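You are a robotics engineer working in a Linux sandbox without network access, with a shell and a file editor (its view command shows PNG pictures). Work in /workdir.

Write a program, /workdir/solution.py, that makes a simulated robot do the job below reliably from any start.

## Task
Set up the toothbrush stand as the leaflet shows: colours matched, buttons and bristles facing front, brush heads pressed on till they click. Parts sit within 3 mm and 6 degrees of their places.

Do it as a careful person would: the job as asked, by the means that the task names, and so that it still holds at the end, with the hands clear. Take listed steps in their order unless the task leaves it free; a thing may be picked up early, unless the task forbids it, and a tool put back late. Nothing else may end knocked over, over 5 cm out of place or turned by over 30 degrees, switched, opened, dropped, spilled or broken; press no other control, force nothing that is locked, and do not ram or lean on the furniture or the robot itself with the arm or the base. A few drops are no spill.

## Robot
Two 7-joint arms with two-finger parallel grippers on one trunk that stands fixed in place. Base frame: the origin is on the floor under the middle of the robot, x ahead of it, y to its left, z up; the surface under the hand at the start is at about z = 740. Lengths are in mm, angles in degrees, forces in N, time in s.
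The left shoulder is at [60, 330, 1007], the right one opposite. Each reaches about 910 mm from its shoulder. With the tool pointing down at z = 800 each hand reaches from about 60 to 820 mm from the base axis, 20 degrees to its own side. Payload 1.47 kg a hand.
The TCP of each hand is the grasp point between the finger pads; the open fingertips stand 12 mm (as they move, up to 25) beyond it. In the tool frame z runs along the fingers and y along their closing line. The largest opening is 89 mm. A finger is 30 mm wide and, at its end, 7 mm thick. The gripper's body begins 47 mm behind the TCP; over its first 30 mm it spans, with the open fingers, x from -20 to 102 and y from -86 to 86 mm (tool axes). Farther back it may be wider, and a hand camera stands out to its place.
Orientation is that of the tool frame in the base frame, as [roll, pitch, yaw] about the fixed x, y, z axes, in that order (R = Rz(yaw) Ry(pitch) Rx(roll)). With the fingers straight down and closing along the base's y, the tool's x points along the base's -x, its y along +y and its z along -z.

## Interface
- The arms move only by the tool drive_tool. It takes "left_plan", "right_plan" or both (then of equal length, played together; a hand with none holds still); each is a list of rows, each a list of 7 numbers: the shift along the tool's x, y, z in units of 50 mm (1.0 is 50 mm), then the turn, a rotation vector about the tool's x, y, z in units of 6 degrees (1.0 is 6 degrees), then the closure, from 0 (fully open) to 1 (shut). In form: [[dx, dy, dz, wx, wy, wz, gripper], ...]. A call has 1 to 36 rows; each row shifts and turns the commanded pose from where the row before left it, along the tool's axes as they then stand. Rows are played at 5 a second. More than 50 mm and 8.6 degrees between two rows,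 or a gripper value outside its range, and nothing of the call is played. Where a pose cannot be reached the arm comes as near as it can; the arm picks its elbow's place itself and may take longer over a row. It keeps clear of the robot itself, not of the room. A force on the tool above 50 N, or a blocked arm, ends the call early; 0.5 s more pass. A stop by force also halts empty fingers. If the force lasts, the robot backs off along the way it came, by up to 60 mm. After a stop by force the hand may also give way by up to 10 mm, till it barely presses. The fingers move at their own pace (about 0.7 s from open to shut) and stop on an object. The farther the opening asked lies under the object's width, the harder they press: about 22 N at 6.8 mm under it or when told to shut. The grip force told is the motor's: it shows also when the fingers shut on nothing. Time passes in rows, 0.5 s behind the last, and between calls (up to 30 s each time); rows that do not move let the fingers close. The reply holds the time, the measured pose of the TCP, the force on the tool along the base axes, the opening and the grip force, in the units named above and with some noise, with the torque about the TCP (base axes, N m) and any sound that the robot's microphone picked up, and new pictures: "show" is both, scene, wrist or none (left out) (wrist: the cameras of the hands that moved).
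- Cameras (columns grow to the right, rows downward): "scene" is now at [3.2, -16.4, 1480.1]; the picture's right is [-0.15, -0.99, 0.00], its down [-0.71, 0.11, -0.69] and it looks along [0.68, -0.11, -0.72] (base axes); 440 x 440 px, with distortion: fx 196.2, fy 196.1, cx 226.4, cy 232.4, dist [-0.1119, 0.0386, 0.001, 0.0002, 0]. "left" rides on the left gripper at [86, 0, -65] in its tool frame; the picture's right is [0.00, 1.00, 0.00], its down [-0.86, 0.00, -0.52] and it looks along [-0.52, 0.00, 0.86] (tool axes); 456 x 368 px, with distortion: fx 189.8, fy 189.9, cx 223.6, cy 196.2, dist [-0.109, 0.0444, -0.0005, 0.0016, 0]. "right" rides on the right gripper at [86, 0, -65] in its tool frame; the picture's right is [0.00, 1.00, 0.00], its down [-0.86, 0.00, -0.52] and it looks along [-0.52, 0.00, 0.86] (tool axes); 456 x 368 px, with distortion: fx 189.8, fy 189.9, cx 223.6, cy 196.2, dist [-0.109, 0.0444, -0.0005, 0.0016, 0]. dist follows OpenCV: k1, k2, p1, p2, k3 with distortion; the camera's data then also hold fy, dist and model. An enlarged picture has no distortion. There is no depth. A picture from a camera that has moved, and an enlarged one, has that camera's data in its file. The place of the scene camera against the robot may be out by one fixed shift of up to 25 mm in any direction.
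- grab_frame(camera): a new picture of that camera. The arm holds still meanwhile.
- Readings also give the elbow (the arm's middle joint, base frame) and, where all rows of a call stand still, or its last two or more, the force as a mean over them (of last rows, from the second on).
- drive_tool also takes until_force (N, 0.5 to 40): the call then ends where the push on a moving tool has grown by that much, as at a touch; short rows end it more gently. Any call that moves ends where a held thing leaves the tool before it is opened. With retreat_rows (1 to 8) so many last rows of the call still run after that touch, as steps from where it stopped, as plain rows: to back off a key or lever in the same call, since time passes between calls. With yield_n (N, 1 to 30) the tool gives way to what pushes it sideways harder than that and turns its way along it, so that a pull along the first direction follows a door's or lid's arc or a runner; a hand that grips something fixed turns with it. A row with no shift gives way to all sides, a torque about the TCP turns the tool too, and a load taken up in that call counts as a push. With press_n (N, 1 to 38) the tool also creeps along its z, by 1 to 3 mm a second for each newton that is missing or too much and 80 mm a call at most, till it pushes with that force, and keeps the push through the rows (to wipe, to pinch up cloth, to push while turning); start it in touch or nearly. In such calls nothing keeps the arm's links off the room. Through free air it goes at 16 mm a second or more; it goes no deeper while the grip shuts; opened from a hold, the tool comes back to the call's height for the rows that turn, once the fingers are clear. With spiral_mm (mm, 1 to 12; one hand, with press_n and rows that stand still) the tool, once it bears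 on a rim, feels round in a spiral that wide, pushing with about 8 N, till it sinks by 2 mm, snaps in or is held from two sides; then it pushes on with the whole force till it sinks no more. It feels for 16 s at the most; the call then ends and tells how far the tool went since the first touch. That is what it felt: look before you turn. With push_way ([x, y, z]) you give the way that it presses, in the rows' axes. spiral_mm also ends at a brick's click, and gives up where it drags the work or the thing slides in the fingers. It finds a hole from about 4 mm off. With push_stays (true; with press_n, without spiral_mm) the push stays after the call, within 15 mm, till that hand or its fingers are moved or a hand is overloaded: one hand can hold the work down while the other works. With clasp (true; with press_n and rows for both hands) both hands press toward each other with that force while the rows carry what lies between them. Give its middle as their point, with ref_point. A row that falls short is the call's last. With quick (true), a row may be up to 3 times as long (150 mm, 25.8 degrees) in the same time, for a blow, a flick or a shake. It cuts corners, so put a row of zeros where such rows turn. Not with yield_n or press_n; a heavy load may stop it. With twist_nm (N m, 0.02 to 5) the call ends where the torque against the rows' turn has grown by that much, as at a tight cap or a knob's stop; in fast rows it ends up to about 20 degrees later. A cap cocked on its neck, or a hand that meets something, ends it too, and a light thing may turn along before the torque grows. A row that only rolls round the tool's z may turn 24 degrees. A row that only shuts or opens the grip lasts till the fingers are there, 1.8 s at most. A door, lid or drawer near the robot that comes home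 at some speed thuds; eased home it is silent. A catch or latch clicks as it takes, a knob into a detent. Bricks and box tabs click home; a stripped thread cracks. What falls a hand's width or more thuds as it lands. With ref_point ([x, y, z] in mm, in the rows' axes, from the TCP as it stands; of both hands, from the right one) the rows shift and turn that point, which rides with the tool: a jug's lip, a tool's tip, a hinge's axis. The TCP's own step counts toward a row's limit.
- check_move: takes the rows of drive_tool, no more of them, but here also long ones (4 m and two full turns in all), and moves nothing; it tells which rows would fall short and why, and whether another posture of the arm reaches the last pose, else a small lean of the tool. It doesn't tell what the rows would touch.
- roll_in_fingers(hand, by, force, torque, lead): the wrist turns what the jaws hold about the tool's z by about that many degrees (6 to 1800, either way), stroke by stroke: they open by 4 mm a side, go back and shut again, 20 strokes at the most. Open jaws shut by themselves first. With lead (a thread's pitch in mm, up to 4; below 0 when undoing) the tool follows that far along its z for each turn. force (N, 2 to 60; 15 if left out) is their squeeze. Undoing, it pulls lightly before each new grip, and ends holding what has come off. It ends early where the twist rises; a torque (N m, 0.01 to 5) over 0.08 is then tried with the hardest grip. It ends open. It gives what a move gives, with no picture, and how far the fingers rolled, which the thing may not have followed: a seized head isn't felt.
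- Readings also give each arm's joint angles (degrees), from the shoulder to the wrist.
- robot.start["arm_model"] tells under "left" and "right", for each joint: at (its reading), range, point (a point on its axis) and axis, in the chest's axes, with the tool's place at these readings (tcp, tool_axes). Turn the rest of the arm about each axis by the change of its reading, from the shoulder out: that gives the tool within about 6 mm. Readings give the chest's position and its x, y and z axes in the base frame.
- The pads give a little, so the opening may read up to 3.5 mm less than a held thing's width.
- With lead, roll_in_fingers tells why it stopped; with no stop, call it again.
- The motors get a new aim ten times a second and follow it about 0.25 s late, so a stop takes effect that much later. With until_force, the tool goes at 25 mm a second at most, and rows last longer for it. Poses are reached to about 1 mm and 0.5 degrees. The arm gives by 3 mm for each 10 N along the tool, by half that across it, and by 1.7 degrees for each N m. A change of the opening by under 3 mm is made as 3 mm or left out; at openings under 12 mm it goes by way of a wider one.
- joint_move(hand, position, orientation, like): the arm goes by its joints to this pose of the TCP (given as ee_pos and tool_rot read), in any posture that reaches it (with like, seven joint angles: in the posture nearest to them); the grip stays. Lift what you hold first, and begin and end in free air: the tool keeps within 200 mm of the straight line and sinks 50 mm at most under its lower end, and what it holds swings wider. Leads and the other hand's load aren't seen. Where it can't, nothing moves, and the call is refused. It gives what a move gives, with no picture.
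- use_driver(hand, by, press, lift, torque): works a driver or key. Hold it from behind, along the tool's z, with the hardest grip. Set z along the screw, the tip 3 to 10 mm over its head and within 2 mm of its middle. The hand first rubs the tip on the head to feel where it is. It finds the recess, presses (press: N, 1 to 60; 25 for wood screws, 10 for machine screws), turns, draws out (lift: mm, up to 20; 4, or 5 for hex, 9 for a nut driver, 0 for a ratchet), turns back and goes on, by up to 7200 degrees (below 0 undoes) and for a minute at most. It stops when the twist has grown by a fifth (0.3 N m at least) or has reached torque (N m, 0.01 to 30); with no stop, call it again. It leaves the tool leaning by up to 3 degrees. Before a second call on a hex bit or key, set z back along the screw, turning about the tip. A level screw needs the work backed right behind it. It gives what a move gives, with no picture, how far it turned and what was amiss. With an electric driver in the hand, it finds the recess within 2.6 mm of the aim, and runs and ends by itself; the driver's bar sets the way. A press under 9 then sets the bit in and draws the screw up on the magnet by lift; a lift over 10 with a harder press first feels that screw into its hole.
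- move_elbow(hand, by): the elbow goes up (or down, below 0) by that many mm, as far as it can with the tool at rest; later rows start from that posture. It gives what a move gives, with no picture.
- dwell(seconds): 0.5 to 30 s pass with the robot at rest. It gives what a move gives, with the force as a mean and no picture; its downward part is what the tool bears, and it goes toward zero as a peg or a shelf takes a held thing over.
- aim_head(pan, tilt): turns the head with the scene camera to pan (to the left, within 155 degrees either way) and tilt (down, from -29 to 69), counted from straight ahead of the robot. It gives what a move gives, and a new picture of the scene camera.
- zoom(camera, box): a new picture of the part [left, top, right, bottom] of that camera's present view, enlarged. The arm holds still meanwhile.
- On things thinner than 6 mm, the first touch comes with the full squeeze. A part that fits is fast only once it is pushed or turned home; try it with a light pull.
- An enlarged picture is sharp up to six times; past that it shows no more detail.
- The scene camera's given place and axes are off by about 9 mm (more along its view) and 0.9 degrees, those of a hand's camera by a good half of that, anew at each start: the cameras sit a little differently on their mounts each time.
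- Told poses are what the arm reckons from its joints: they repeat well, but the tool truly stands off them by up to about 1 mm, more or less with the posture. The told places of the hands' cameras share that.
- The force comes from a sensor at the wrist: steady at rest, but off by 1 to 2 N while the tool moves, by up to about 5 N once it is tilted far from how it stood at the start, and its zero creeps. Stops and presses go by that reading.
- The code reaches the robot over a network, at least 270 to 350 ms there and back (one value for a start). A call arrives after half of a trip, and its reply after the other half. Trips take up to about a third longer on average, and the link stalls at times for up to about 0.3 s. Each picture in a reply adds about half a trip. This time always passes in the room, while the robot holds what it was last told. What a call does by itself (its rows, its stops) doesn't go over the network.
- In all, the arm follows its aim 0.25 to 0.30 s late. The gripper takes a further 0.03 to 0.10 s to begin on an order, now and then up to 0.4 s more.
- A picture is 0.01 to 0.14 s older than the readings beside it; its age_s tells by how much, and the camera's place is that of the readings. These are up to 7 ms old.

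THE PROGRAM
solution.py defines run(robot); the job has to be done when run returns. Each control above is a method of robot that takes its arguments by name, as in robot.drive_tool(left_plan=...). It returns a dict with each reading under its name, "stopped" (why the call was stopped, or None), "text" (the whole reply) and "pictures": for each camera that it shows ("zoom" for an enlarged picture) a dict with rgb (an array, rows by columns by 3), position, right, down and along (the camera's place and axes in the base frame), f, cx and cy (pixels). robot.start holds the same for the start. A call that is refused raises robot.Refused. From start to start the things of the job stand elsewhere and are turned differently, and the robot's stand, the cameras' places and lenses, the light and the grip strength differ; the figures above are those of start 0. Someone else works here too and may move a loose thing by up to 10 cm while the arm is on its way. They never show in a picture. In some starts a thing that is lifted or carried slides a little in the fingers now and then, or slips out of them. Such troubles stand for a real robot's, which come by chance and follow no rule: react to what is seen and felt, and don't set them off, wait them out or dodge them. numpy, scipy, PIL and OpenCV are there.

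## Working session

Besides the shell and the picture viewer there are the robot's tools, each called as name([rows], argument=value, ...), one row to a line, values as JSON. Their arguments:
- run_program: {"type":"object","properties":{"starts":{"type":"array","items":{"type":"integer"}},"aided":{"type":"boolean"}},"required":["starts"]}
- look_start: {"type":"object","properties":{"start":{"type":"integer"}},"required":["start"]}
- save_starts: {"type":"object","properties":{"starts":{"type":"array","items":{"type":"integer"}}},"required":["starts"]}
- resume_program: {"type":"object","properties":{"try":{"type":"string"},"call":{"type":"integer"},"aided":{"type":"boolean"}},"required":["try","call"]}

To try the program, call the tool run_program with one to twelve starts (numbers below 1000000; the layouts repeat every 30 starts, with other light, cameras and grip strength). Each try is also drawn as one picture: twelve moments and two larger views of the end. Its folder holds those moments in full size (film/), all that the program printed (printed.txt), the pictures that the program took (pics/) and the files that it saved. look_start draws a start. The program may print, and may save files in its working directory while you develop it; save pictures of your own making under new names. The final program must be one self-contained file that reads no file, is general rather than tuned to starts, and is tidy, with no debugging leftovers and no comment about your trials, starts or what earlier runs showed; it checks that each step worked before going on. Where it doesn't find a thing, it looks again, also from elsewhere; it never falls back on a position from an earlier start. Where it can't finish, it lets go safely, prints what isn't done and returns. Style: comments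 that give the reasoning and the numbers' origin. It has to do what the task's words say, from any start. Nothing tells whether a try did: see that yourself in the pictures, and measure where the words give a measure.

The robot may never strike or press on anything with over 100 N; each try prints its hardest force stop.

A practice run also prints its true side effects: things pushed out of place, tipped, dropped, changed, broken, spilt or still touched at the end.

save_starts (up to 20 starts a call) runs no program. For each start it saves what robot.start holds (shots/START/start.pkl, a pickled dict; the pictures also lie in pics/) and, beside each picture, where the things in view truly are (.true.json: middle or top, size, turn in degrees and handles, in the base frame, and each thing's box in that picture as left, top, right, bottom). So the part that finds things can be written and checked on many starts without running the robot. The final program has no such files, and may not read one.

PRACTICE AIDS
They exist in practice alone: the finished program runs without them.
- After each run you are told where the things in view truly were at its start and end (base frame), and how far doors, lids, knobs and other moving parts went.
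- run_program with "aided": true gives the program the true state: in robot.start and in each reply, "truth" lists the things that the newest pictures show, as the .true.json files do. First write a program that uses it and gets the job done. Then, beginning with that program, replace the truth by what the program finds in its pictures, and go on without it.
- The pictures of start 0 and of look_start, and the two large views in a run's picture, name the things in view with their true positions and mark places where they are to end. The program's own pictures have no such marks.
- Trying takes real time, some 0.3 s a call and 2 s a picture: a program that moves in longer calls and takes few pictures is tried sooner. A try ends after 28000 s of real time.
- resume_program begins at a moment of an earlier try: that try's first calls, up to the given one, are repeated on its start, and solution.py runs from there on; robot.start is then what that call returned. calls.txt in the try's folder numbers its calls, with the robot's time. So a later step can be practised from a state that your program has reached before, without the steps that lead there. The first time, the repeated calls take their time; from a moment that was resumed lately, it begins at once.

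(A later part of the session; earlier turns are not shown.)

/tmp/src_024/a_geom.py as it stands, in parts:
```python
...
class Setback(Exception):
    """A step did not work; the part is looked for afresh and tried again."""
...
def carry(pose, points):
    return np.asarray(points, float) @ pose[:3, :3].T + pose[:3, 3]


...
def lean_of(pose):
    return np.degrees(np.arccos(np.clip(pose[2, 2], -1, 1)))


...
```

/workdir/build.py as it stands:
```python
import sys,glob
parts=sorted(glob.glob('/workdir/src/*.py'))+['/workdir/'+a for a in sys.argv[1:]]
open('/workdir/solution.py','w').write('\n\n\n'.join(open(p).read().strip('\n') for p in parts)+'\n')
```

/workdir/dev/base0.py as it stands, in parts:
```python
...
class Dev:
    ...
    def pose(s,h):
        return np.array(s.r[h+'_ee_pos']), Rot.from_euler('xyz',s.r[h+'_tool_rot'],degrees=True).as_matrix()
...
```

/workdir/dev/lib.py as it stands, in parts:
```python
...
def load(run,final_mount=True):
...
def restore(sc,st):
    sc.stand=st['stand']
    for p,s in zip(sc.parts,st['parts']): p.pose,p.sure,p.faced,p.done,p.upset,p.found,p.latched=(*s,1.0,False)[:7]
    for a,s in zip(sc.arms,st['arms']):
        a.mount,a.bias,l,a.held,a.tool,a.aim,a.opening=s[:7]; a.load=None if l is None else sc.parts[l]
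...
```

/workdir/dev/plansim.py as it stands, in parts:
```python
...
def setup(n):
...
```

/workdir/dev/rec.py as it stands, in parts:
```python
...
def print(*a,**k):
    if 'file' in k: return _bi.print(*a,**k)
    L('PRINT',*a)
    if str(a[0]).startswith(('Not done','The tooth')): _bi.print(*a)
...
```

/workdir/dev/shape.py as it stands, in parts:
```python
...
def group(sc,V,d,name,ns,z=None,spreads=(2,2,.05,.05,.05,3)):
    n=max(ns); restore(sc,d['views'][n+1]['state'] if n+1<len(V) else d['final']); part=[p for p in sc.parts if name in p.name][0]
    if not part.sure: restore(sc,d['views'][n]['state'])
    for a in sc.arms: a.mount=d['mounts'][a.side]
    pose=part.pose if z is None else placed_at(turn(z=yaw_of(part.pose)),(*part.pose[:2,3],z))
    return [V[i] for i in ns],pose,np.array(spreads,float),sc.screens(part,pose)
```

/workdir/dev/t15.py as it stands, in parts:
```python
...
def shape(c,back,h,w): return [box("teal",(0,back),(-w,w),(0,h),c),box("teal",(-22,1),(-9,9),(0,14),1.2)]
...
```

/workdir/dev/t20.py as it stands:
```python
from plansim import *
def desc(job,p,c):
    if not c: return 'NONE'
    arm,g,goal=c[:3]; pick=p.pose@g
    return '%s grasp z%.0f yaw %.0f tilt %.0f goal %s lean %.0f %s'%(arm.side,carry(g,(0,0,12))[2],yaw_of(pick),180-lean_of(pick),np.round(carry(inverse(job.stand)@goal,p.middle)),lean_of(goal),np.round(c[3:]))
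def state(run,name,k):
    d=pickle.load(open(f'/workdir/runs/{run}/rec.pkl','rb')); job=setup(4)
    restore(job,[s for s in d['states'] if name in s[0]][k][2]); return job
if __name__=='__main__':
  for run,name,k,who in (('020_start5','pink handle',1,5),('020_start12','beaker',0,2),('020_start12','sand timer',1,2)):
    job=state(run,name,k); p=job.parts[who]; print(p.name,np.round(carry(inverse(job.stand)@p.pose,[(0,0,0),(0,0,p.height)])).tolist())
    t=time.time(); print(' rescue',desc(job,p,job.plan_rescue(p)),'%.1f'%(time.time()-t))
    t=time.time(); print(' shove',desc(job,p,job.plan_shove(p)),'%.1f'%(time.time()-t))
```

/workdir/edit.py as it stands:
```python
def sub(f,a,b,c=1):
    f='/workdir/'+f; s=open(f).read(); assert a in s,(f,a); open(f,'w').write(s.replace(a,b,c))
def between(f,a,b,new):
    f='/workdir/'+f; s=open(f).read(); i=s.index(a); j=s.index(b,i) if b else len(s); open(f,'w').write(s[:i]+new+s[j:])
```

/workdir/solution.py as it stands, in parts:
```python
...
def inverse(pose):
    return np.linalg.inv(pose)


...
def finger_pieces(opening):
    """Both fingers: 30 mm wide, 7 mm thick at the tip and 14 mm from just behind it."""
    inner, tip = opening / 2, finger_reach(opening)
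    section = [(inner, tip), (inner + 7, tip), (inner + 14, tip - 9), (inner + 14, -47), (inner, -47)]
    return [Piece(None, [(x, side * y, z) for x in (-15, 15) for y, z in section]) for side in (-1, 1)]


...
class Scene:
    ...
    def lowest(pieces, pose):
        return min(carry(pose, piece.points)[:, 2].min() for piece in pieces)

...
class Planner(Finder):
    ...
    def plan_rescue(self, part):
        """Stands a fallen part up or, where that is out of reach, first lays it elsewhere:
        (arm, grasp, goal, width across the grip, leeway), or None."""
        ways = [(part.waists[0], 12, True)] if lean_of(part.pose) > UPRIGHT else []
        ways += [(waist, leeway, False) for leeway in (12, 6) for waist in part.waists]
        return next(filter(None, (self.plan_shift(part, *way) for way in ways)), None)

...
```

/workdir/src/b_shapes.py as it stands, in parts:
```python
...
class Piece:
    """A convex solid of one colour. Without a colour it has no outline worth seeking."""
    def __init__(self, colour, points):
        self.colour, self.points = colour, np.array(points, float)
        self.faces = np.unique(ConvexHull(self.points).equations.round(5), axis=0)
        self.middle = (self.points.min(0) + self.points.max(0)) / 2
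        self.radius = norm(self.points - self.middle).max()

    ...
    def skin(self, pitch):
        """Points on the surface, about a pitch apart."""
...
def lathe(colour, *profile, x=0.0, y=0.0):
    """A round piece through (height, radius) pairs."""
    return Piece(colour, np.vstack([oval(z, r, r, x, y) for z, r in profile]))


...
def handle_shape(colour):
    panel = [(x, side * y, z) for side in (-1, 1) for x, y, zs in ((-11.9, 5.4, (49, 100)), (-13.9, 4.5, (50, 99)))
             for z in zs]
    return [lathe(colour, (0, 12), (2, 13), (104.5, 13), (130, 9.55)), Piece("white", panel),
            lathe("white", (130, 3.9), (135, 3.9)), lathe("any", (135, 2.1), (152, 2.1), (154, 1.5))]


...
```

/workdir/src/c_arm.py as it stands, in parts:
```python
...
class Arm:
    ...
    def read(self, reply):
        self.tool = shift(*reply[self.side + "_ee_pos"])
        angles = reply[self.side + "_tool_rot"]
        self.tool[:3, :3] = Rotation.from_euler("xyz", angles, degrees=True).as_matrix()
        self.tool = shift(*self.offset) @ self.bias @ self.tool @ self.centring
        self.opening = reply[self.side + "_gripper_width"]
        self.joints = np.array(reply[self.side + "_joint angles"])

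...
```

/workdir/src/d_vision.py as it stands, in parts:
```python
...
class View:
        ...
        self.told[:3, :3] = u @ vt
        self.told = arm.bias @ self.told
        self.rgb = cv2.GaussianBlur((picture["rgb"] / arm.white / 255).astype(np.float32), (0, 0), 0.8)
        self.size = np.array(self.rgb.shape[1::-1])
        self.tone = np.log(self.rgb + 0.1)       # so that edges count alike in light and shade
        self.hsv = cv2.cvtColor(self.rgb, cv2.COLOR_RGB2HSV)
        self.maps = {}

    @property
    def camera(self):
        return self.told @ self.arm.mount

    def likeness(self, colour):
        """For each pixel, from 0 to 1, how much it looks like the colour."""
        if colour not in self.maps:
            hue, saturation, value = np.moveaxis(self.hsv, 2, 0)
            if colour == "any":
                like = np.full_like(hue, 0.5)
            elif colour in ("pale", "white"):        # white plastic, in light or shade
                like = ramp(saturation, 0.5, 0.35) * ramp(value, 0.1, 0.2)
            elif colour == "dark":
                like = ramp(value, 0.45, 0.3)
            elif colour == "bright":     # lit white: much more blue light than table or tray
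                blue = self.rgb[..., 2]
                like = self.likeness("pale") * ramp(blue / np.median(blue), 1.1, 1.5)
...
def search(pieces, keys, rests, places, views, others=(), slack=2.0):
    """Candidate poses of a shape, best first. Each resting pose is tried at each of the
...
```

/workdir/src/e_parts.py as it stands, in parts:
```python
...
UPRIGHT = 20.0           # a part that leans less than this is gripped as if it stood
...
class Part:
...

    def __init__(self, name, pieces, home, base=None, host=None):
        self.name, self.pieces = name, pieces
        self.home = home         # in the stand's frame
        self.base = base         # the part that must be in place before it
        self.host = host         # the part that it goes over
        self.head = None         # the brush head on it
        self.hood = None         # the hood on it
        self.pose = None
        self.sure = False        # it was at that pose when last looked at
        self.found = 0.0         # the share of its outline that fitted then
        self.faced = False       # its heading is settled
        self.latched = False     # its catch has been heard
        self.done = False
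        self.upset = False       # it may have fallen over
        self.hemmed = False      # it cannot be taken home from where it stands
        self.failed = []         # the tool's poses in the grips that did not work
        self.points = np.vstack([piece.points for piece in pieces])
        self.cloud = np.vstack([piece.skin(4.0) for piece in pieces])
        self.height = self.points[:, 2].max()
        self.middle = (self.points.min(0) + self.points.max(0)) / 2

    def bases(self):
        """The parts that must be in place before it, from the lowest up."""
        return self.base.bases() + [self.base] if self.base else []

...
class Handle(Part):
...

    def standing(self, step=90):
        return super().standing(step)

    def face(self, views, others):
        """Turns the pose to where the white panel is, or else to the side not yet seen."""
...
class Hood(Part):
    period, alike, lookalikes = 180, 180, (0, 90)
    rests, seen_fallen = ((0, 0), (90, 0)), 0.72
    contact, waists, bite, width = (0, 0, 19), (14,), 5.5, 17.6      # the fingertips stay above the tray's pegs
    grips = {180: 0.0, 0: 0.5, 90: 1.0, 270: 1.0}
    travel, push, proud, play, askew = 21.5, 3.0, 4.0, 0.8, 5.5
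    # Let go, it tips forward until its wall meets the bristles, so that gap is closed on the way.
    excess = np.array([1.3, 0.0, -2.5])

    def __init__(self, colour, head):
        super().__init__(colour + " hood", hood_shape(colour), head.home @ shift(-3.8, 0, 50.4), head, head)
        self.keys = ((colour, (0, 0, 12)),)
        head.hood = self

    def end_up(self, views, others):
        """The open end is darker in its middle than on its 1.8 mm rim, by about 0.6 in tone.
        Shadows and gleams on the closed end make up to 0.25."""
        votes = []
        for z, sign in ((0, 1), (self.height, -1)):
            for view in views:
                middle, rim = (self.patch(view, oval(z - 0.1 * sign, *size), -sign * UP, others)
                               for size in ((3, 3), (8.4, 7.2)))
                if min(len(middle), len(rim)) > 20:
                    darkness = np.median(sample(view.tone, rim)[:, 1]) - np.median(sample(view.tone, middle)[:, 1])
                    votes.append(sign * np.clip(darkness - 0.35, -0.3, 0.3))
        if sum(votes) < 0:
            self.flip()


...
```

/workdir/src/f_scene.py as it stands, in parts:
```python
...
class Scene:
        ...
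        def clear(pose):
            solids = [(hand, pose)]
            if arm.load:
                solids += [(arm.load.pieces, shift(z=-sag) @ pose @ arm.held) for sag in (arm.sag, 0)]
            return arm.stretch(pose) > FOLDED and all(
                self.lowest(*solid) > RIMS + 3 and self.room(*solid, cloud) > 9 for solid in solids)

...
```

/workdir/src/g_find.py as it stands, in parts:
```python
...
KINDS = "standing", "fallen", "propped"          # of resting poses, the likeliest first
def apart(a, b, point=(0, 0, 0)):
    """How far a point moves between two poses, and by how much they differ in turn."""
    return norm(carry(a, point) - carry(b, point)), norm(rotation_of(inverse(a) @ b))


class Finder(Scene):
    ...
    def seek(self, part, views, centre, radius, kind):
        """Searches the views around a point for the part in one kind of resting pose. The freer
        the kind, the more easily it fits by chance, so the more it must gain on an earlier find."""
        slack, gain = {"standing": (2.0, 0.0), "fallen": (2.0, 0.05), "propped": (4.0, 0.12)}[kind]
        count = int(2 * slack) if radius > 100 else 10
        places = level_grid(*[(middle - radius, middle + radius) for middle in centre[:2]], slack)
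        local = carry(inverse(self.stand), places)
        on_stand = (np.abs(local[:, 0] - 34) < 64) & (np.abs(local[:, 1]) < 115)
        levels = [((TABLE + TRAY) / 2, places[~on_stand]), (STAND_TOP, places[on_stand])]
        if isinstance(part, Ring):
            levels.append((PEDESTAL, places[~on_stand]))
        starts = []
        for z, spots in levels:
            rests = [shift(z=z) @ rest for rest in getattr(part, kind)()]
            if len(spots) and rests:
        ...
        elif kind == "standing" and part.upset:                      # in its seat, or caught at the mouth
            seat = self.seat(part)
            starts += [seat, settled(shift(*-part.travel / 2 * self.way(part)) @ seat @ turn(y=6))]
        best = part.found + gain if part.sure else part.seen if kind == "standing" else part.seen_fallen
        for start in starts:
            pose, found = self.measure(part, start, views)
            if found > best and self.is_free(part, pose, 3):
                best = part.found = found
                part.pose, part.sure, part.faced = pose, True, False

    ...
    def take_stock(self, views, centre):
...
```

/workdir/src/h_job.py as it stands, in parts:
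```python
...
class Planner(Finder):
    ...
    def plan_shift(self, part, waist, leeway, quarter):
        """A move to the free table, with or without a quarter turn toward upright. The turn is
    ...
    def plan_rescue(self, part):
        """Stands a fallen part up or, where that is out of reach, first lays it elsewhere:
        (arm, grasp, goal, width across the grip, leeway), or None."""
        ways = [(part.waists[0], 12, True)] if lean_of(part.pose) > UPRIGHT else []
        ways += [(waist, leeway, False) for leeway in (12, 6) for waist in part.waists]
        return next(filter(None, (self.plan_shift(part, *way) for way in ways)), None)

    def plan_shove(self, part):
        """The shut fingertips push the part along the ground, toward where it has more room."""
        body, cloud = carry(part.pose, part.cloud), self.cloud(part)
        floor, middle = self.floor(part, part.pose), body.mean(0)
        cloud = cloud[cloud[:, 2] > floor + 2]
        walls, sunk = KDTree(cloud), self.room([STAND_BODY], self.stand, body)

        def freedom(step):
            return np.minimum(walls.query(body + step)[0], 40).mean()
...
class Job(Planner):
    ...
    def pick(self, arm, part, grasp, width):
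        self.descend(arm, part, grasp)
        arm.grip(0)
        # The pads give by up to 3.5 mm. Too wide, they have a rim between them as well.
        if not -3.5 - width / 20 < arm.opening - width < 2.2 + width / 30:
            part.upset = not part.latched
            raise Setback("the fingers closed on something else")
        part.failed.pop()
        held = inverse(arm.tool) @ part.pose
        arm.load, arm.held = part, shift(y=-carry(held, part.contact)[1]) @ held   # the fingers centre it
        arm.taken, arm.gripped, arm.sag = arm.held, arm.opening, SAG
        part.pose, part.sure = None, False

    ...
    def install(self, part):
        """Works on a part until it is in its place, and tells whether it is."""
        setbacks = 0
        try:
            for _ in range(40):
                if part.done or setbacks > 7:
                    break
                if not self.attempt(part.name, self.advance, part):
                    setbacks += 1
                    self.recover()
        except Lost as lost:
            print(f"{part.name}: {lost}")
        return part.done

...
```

View /workdir/tmp/t.png

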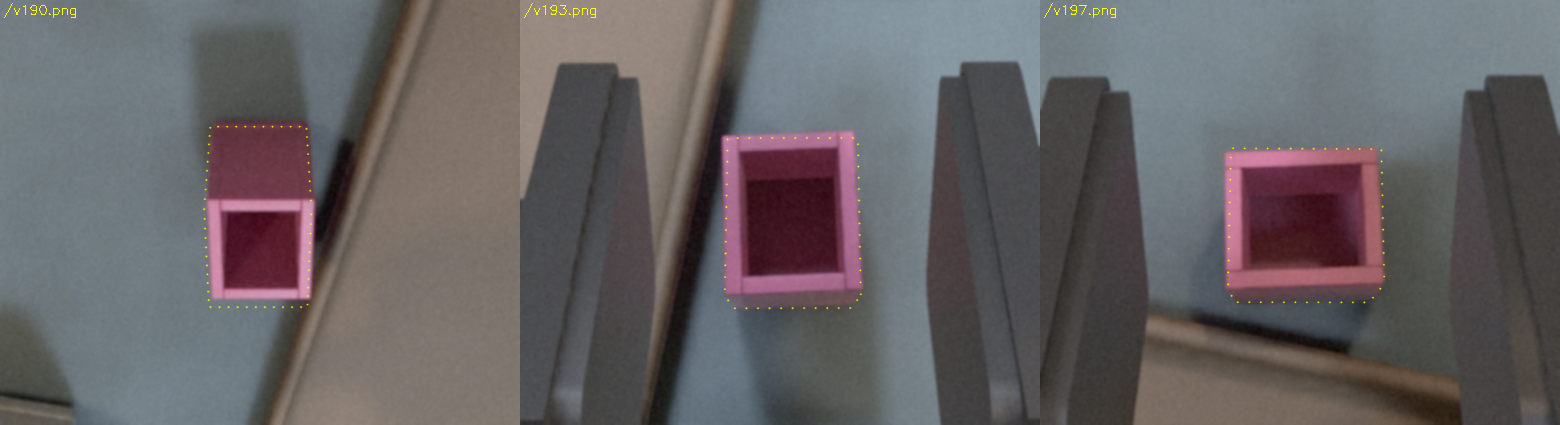

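```bash
cd /workdir; cp -r src /tmp/src_027; cat edit.py; python3 - <<'E'
from edit import *
sub('src/b_shapes.py','''    return [lathe(colour, (0, 12), (2, 13), (104.5, 13), (130, 9.55)), Piece("white", panel),
            lathe("white", (130, 3.9), (135, 3.9)), lathe("any", (135, 2.1), (152, 2.1), (154, 1.5))]''',
'''    return [lathe(colour, (0, 12), (2, 13), (104.5, 13), (130, 9.55)), lathe("white", (130, 3.9), (135, 3.9)),
            lathe("any", (135, 2.1), (152, 2.1), (154, 1.5)), Piece("white", panel)]''')
sub('src/e_parts.py','''    def __init__(self, name, pieces, home, base=None, host=None):
        self.name, self.pieces = name, pieces
''','''    def __init__(self, name, shape, home, base=None, host=None):
        self.name, self.shape = name, shape
''')
sub('src/e_parts.py','''        self.points = np.vstack([piece.points for piece in pieces])
        self.cloud = np.vstack([piece.skin(4.0) for piece in pieces])
''','''        self.points = np.vstack([piece.points for piece in shape])
        self.cloud = np.vstack([piece.skin(4.0) for piece in shape])
''')
sub('src/e_parts.py','''    def bases(self):
''','''    @property
    def pieces(self):
        """The pieces whose outline is sought."""
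        return self.shape

    def bases(self):
''')
sub('src/e_parts.py','''    def standing(self, step=90):
        return super().standing(step)

''','''    @property
    def pieces(self):
        """The panel counts only once it is known which way that faces."""
        return self.shape if self.faced else self.shape[:-1]

    def standing(self, step=360):
        return super().standing(step)

''')
sub('src/e_parts.py','''        self.failed = []         # the tool's poses in the grips that did not work''','''        self.failed = []         # the tool's poses in the grips that have failed since it was last held''')
sub('src/e_parts.py','''    contact, waists, bite, width = (0, 0, 19), (14,), 5.5, 17.6      # the fingertips stay above the tray's pegs
''','''    contact, bite, width = (0, 0, 19), 5.5, 17.6         # the fingertips stay above the tray's pegs
    waists = (14, 3, 22)
''')
sub('src/g_find.py','''        count = int(2 * slack) if radius > 100 else 10
''','''        count = int(2 * slack) if radius > 100 else 10
        part.faced = False
''')
sub('src/g_find.py','''                part.pose, part.sure, part.faced = pose, True, False''','''                part.pose, part.sure = pose, True''')
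sub('src/h_job.py','''        return next(filter(None, (self.plan_shift(part, *way) for way in ways)), None)''',
'''        first = len(part.failed) % len(ways)     # a tray's rim may bar one way and not the next
        return next(filter(None, (self.plan_shift(part, *way) for way in ways[first:] + ways[:first])), None)''')
sub('src/h_job.py','''            raise Setback("the fingers closed on something else")
        part.failed.pop()
''','''            raise Setback("the fingers closed on something else")
        part.failed.clear()
''')
sub('src/h_job.py','''                if part.done or setbacks > 7:
''','''                if part.done or (setbacks > 7 and part.sure):        # the hands must know where it is
''')
E
grep -n "pieces" src/*.py | grep -v "def \|hand_pieces\|finger_pieces" | grep -n "pieces\[" ; grep -n "waists" src/*.py; python3 build.py; python3 -c "import solution"
```

```text
def sub(f,a,b,c=1):
    f='/workdir/'+f; s=open(f).read(); assert a in s,(f,a); open(f,'w').write(s.replace(a,b,c))
def between(f,a,b,new):
    f='/workdir/'+f; s=open(f).read(); i=s.index(a); j=s.index(b,i) if b else len(s); open(f,'w').write(s[:i]+new+s[j:])
18:src/e_parts.py:229:                    total[k] += (1 - sample(view.likeness(self.pieces[0].colour), pixels)).sum()
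27:src/g_find.py:50:            pieces, spreads = pieces[-1:], (4, 0.5, 0.3, 0.05, 0.05, 0.3)
32:src/g_find.py:187:        points = carry(before, part.pieces[-1].points if isinstance(part, Pan) else part.points)
src/e_parts.py:30:    waists = ()          # how far up its axis they can take it otherwise, the best first
src/e_parts.py:150:    contact, waists, width, leeway = (0, 0, 96), (45, 10, 70, 96), 13.4, 22.0
src/e_parts.py:173:    contact, waists, bite, width = (0, 0, 76), (70, 14, 82, 4), 9.0, 23.8
src/e_parts.py:191:    contact, waists, width, leeway = (0, 0, 55), (45, 20), 52.0, 18.0
src/e_parts.py:202:    waists = (60, 35, 10, 101)                           # the pads stay clear of the button
src/e_parts.py:241:    contact, waists, bite, width, leeway = (0, 0, 2.5), (2.5,), 2.5, 17.3, 16.0
src/e_parts.py:258:    waists = (20, 5, 60)
src/e_parts.py:275:    waists = (14, 3, 22)
src/h_job.py:135:        ways = [(part.waists[0], 12, True)] if lean_of(part.pose) > UPRIGHT else []
src/h_job.py:136:        ways += [(waist, leeway, False) for leeway in (12, 6) for waist in part.waists]
```

```bash
cd /workdir; python3 - <<'E'
from edit import *
between('src/h_job.py','''        ways = [(part.waists[0], 12, True)]''','''    def plan_shove''','''        ways = [(waist, 12, True) for waist in part.waists[:1] if lean_of(part.pose) > UPRIGHT]
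        ways += [(waist, leeway, False) for leeway in (12, 6) for waist in part.waists]
        first = len(part.failed)                 # a tray's rim may bar one way and not the next
        return next(filter(None, (self.plan_shift(part, *way) for way in ways[first:] + ways[:first])), None)

''')
sub('src/e_parts.py','''        """The panel counts only once it is known which way that faces."""''','''        """Until it is known which way the panel faces, the handle counts as round."""''')
E
cd dev; cat > t35.py <<'E'
from lib import *
import re
# replay handle searches: first left survey of several runs, and the fallen handle of 027_start73
for run in sys.argv[1:]:
    sc,V,d=load(run)
    L=open(glob.glob(f'/workdir/runs/{run}/log.txt')[0]).read().split('\n')
    i=[i for i,l in enumerate(L) if '> survey -10 290' in l][0]
    ns=[int(re.search(r'view (\d+)',l).group(1)) for l in L[i:i+30] if re.search(r'view (\d+)',l)][:3]
    restore(sc,d['views'][ns[0]]['state']); ref=d['views'][ns[-1]+1]['state']['parts']
    for a in sc.arms: a.mount=d['mounts'][a.side]
    t=time.time(); sc.take_stock([V[n] for n in ns],carry(sc.stand,(-10,290,0)))
    print(run,'%.1fs'%(time.time()-t),sum(p.sure for p in sc.parts),[(p.faced,round(p.found,2),'was',round(r[5],2),r[2],np.round(apart(p.pose,r[0]),1).tolist()) for p,r in list(zip(sc.parts,ref))[4:7]])
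sc,V,d=load('027_start73'); restore(sc,d['views'][54]['state']); p=sc.parts[5]; p.sure=False
for kind in KINDS:
    sc.seek(p,V[54:57],carry(p.pose,p.middle),30,kind); print(kind,p.sure,p.found,lean_of(p.pose))
E
export OMP_NUM_THREADS=1; ls ../runs | grep 026; python3 t35.py $(ls ../runs | grep 026)
```

```text
026_start32
026_start34
026_start37
026_start39
026_start41
026_start61
026_start63
026_start65
026_start66
026_start68
026_start32 15.0s 12 [(np.True_, np.float64(0.78), 'was', np.float64(0.84), np.True_, [0.1, 4.1]), (np.True_, np.float64(0.85), 'was', np.float64(0.83), np.True_, [0.2, 0.7]), (np.True_, np.float64(0.76), 'was', np.float64(0.85), np.True_, [0.1, 1.0])]
026_start34 13.6s 12 [(np.True_, np.float64(0.78), 'was', np.float64(0.83), np.True_, [0.1, 2.6]), (np.True_, np.float64(0.87), 'was', np.float64(0.86), np.True_, [0.1, 1.8]), (np.True_, np.float64(0.82), 'was', np.float64(0.85), np.True_, [0.1, 0.6])]
026_start37 15.3s 12 [(np.True_, np.float64(0.82), 'was', np.float64(0.85), np.True_, [0.1, 2.3]), (np.True_, np.float64(0.9), 'was', np.float64(0.9), np.True_, [0.1, 1.5]), (np.True_, np.float64(0.83), 'was', np.float64(0.88), np.True_, [0.1, 0.1])]
026_start39 16.1s 12 [(np.True_, np.float64(0.82), 'was', np.float64(0.86), np.True_, [0.1, 4.9]), (np.True_, np.float64(0.91), 'was', np.float64(0.91), np.True_, [0.2, 1.5]), (np.True_, np.float64(0.86), 'was', np.float64(0.91), np.True_, [0.1, 0.1])]
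026_start41 18.9s 12 [(np.True_, np.float64(0.77), 'was', np.float64(0.81), np.True_, [0.1, 3.5]), (np.True_, np.float64(0.91), 'was', np.float64(0.88), np.True_, [0.1, 1.6]), (np.True_, np.float64(0.79), 'was', np.float64(0.86), np.True_, [0.1, 0.1])]
026_start61 15.0s 12 [(np.True_, np.float64(0.8), 'was', np.float64(0.86), np.True_, [0.1, 1.6]), (np.True_, np.float64(0.89), 'was', np.float64(0.86), np.True_, [0.1, 0.4]), (np.True_, np.float64(0.8), 'was', np.float64(0.88), np.True_, [0.1, 0.6])]
026_start63 15.1s 12 [(np.True_, np.float64(0.79), 'was', np.float64(0.83), np.True_, [0.2, 0.2]), (np.True_, np.float64(0.88), 'was', np.float64(0.87), np.True_, [0.1, 2.2]), (np.True_, np.float64(0.79), 'was', np.float64(0.85), np.True_, [0.1, 2.4])]
026_start65 16.8s 12 [(np.True_, np.float64(0.83), 'was', np.float64(0.85), np.True_, [0.3, 0.6]), (np.True_, np.float64(0.93), 'was', np.float64(0.9), np.True_, [0.1, 3.0]), (np.True_, np.float64(0.81), 'was', np.float64(0.88), np.True_, [0.1, 0.1])]
026_start66 17.3s 12 [(np.True_, np.float64(0.77), 'was', np.float64(0.83), np.True_, [0.1, 1.4]), (np.True_, np.float64(0.86), 'was', np.float64(0.85), np.True_, [0.1, 0.1]), (np.True_, np.float64(0.85), 'was', np.float64(0.89), np.True_, [0.1, 0.5])]
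026_start68 16.0s 12 [(np.True_, np.float64(0.8), 'was', np.float64(0.85), np.True_, [0.1, 4.6]), (np.True_, np.float64(0.91), 'was', np.float64(0.89), np.True_, [0.0, 1.1]), (np.True_, np.float64(0.86), 'was', np.float64(0.9), np.True_, [0.1, 2.7])]
standing False 0.6825994974326862 99.08127101617144
fallen True 0.69081164745265 99.20347481847152
propped True 0.69081164745265 99.20347481847152
```

```bash
cd /workdir/dev; export OMP_NUM_THREADS=1; cat > t34.py <<'E'
from t20 import *
d=pickle.load(open('/workdir/runs/027_start73/rec.pkl','rb')); job=setup(4); restore(job,d['views'][193]['state']); p=job.parts[14]
print(np.round(carry(inverse(job.stand)@p.pose,[(0,0,0),(0,0,p.height)])).tolist(), job.stand[:3,3])
for k in range(5):
    t=time.time(); c=job.plan_rescue(p); tool=p.pose@c[1]; print(' rescue',desc(job,p,c),'tips z %.1f'%job.lowest(finger_pieces(c[3]+c[4]),tool),'%.1f'%(time.time()-t))
    p.failed.append(tool)
E
python3 t34.py; cd ..; python3 build.py; awk 'length>120' solution.py; wc -l solution.py
```

```text
[[-95.0, 141.0, -15.0], [-95.0, 141.0, -40.0]] [526.9 -36.  781. ]
 rescue left grasp z4 yaw -169 tilt 53 goal [-135.   -0.  -32.] lean 90 [16. 12.] tips z 741.7 1.5
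 rescue left grasp z10 yaw 11 tilt 0 goal [-105.   -0.  -28.] lean 179 [16. 12.] tips z 743.0 0.8
 rescue left grasp z-1 yaw 101 tilt 0 goal [-105.   -0.  -28.] lean 179 [19. 12.] tips z 754.1 0.7
 rescue left grasp z5 yaw 11 tilt 32 goal [-105.   -0.  -28.] lean 179 [16. 12.] tips z 741.7 0.7
 rescue left grasp z5 yaw 101 tilt 32 goal [-105.   -0.  -28.] lean 179 [19.  6.] tips z 741.6 0.8
1997 solution.py
```

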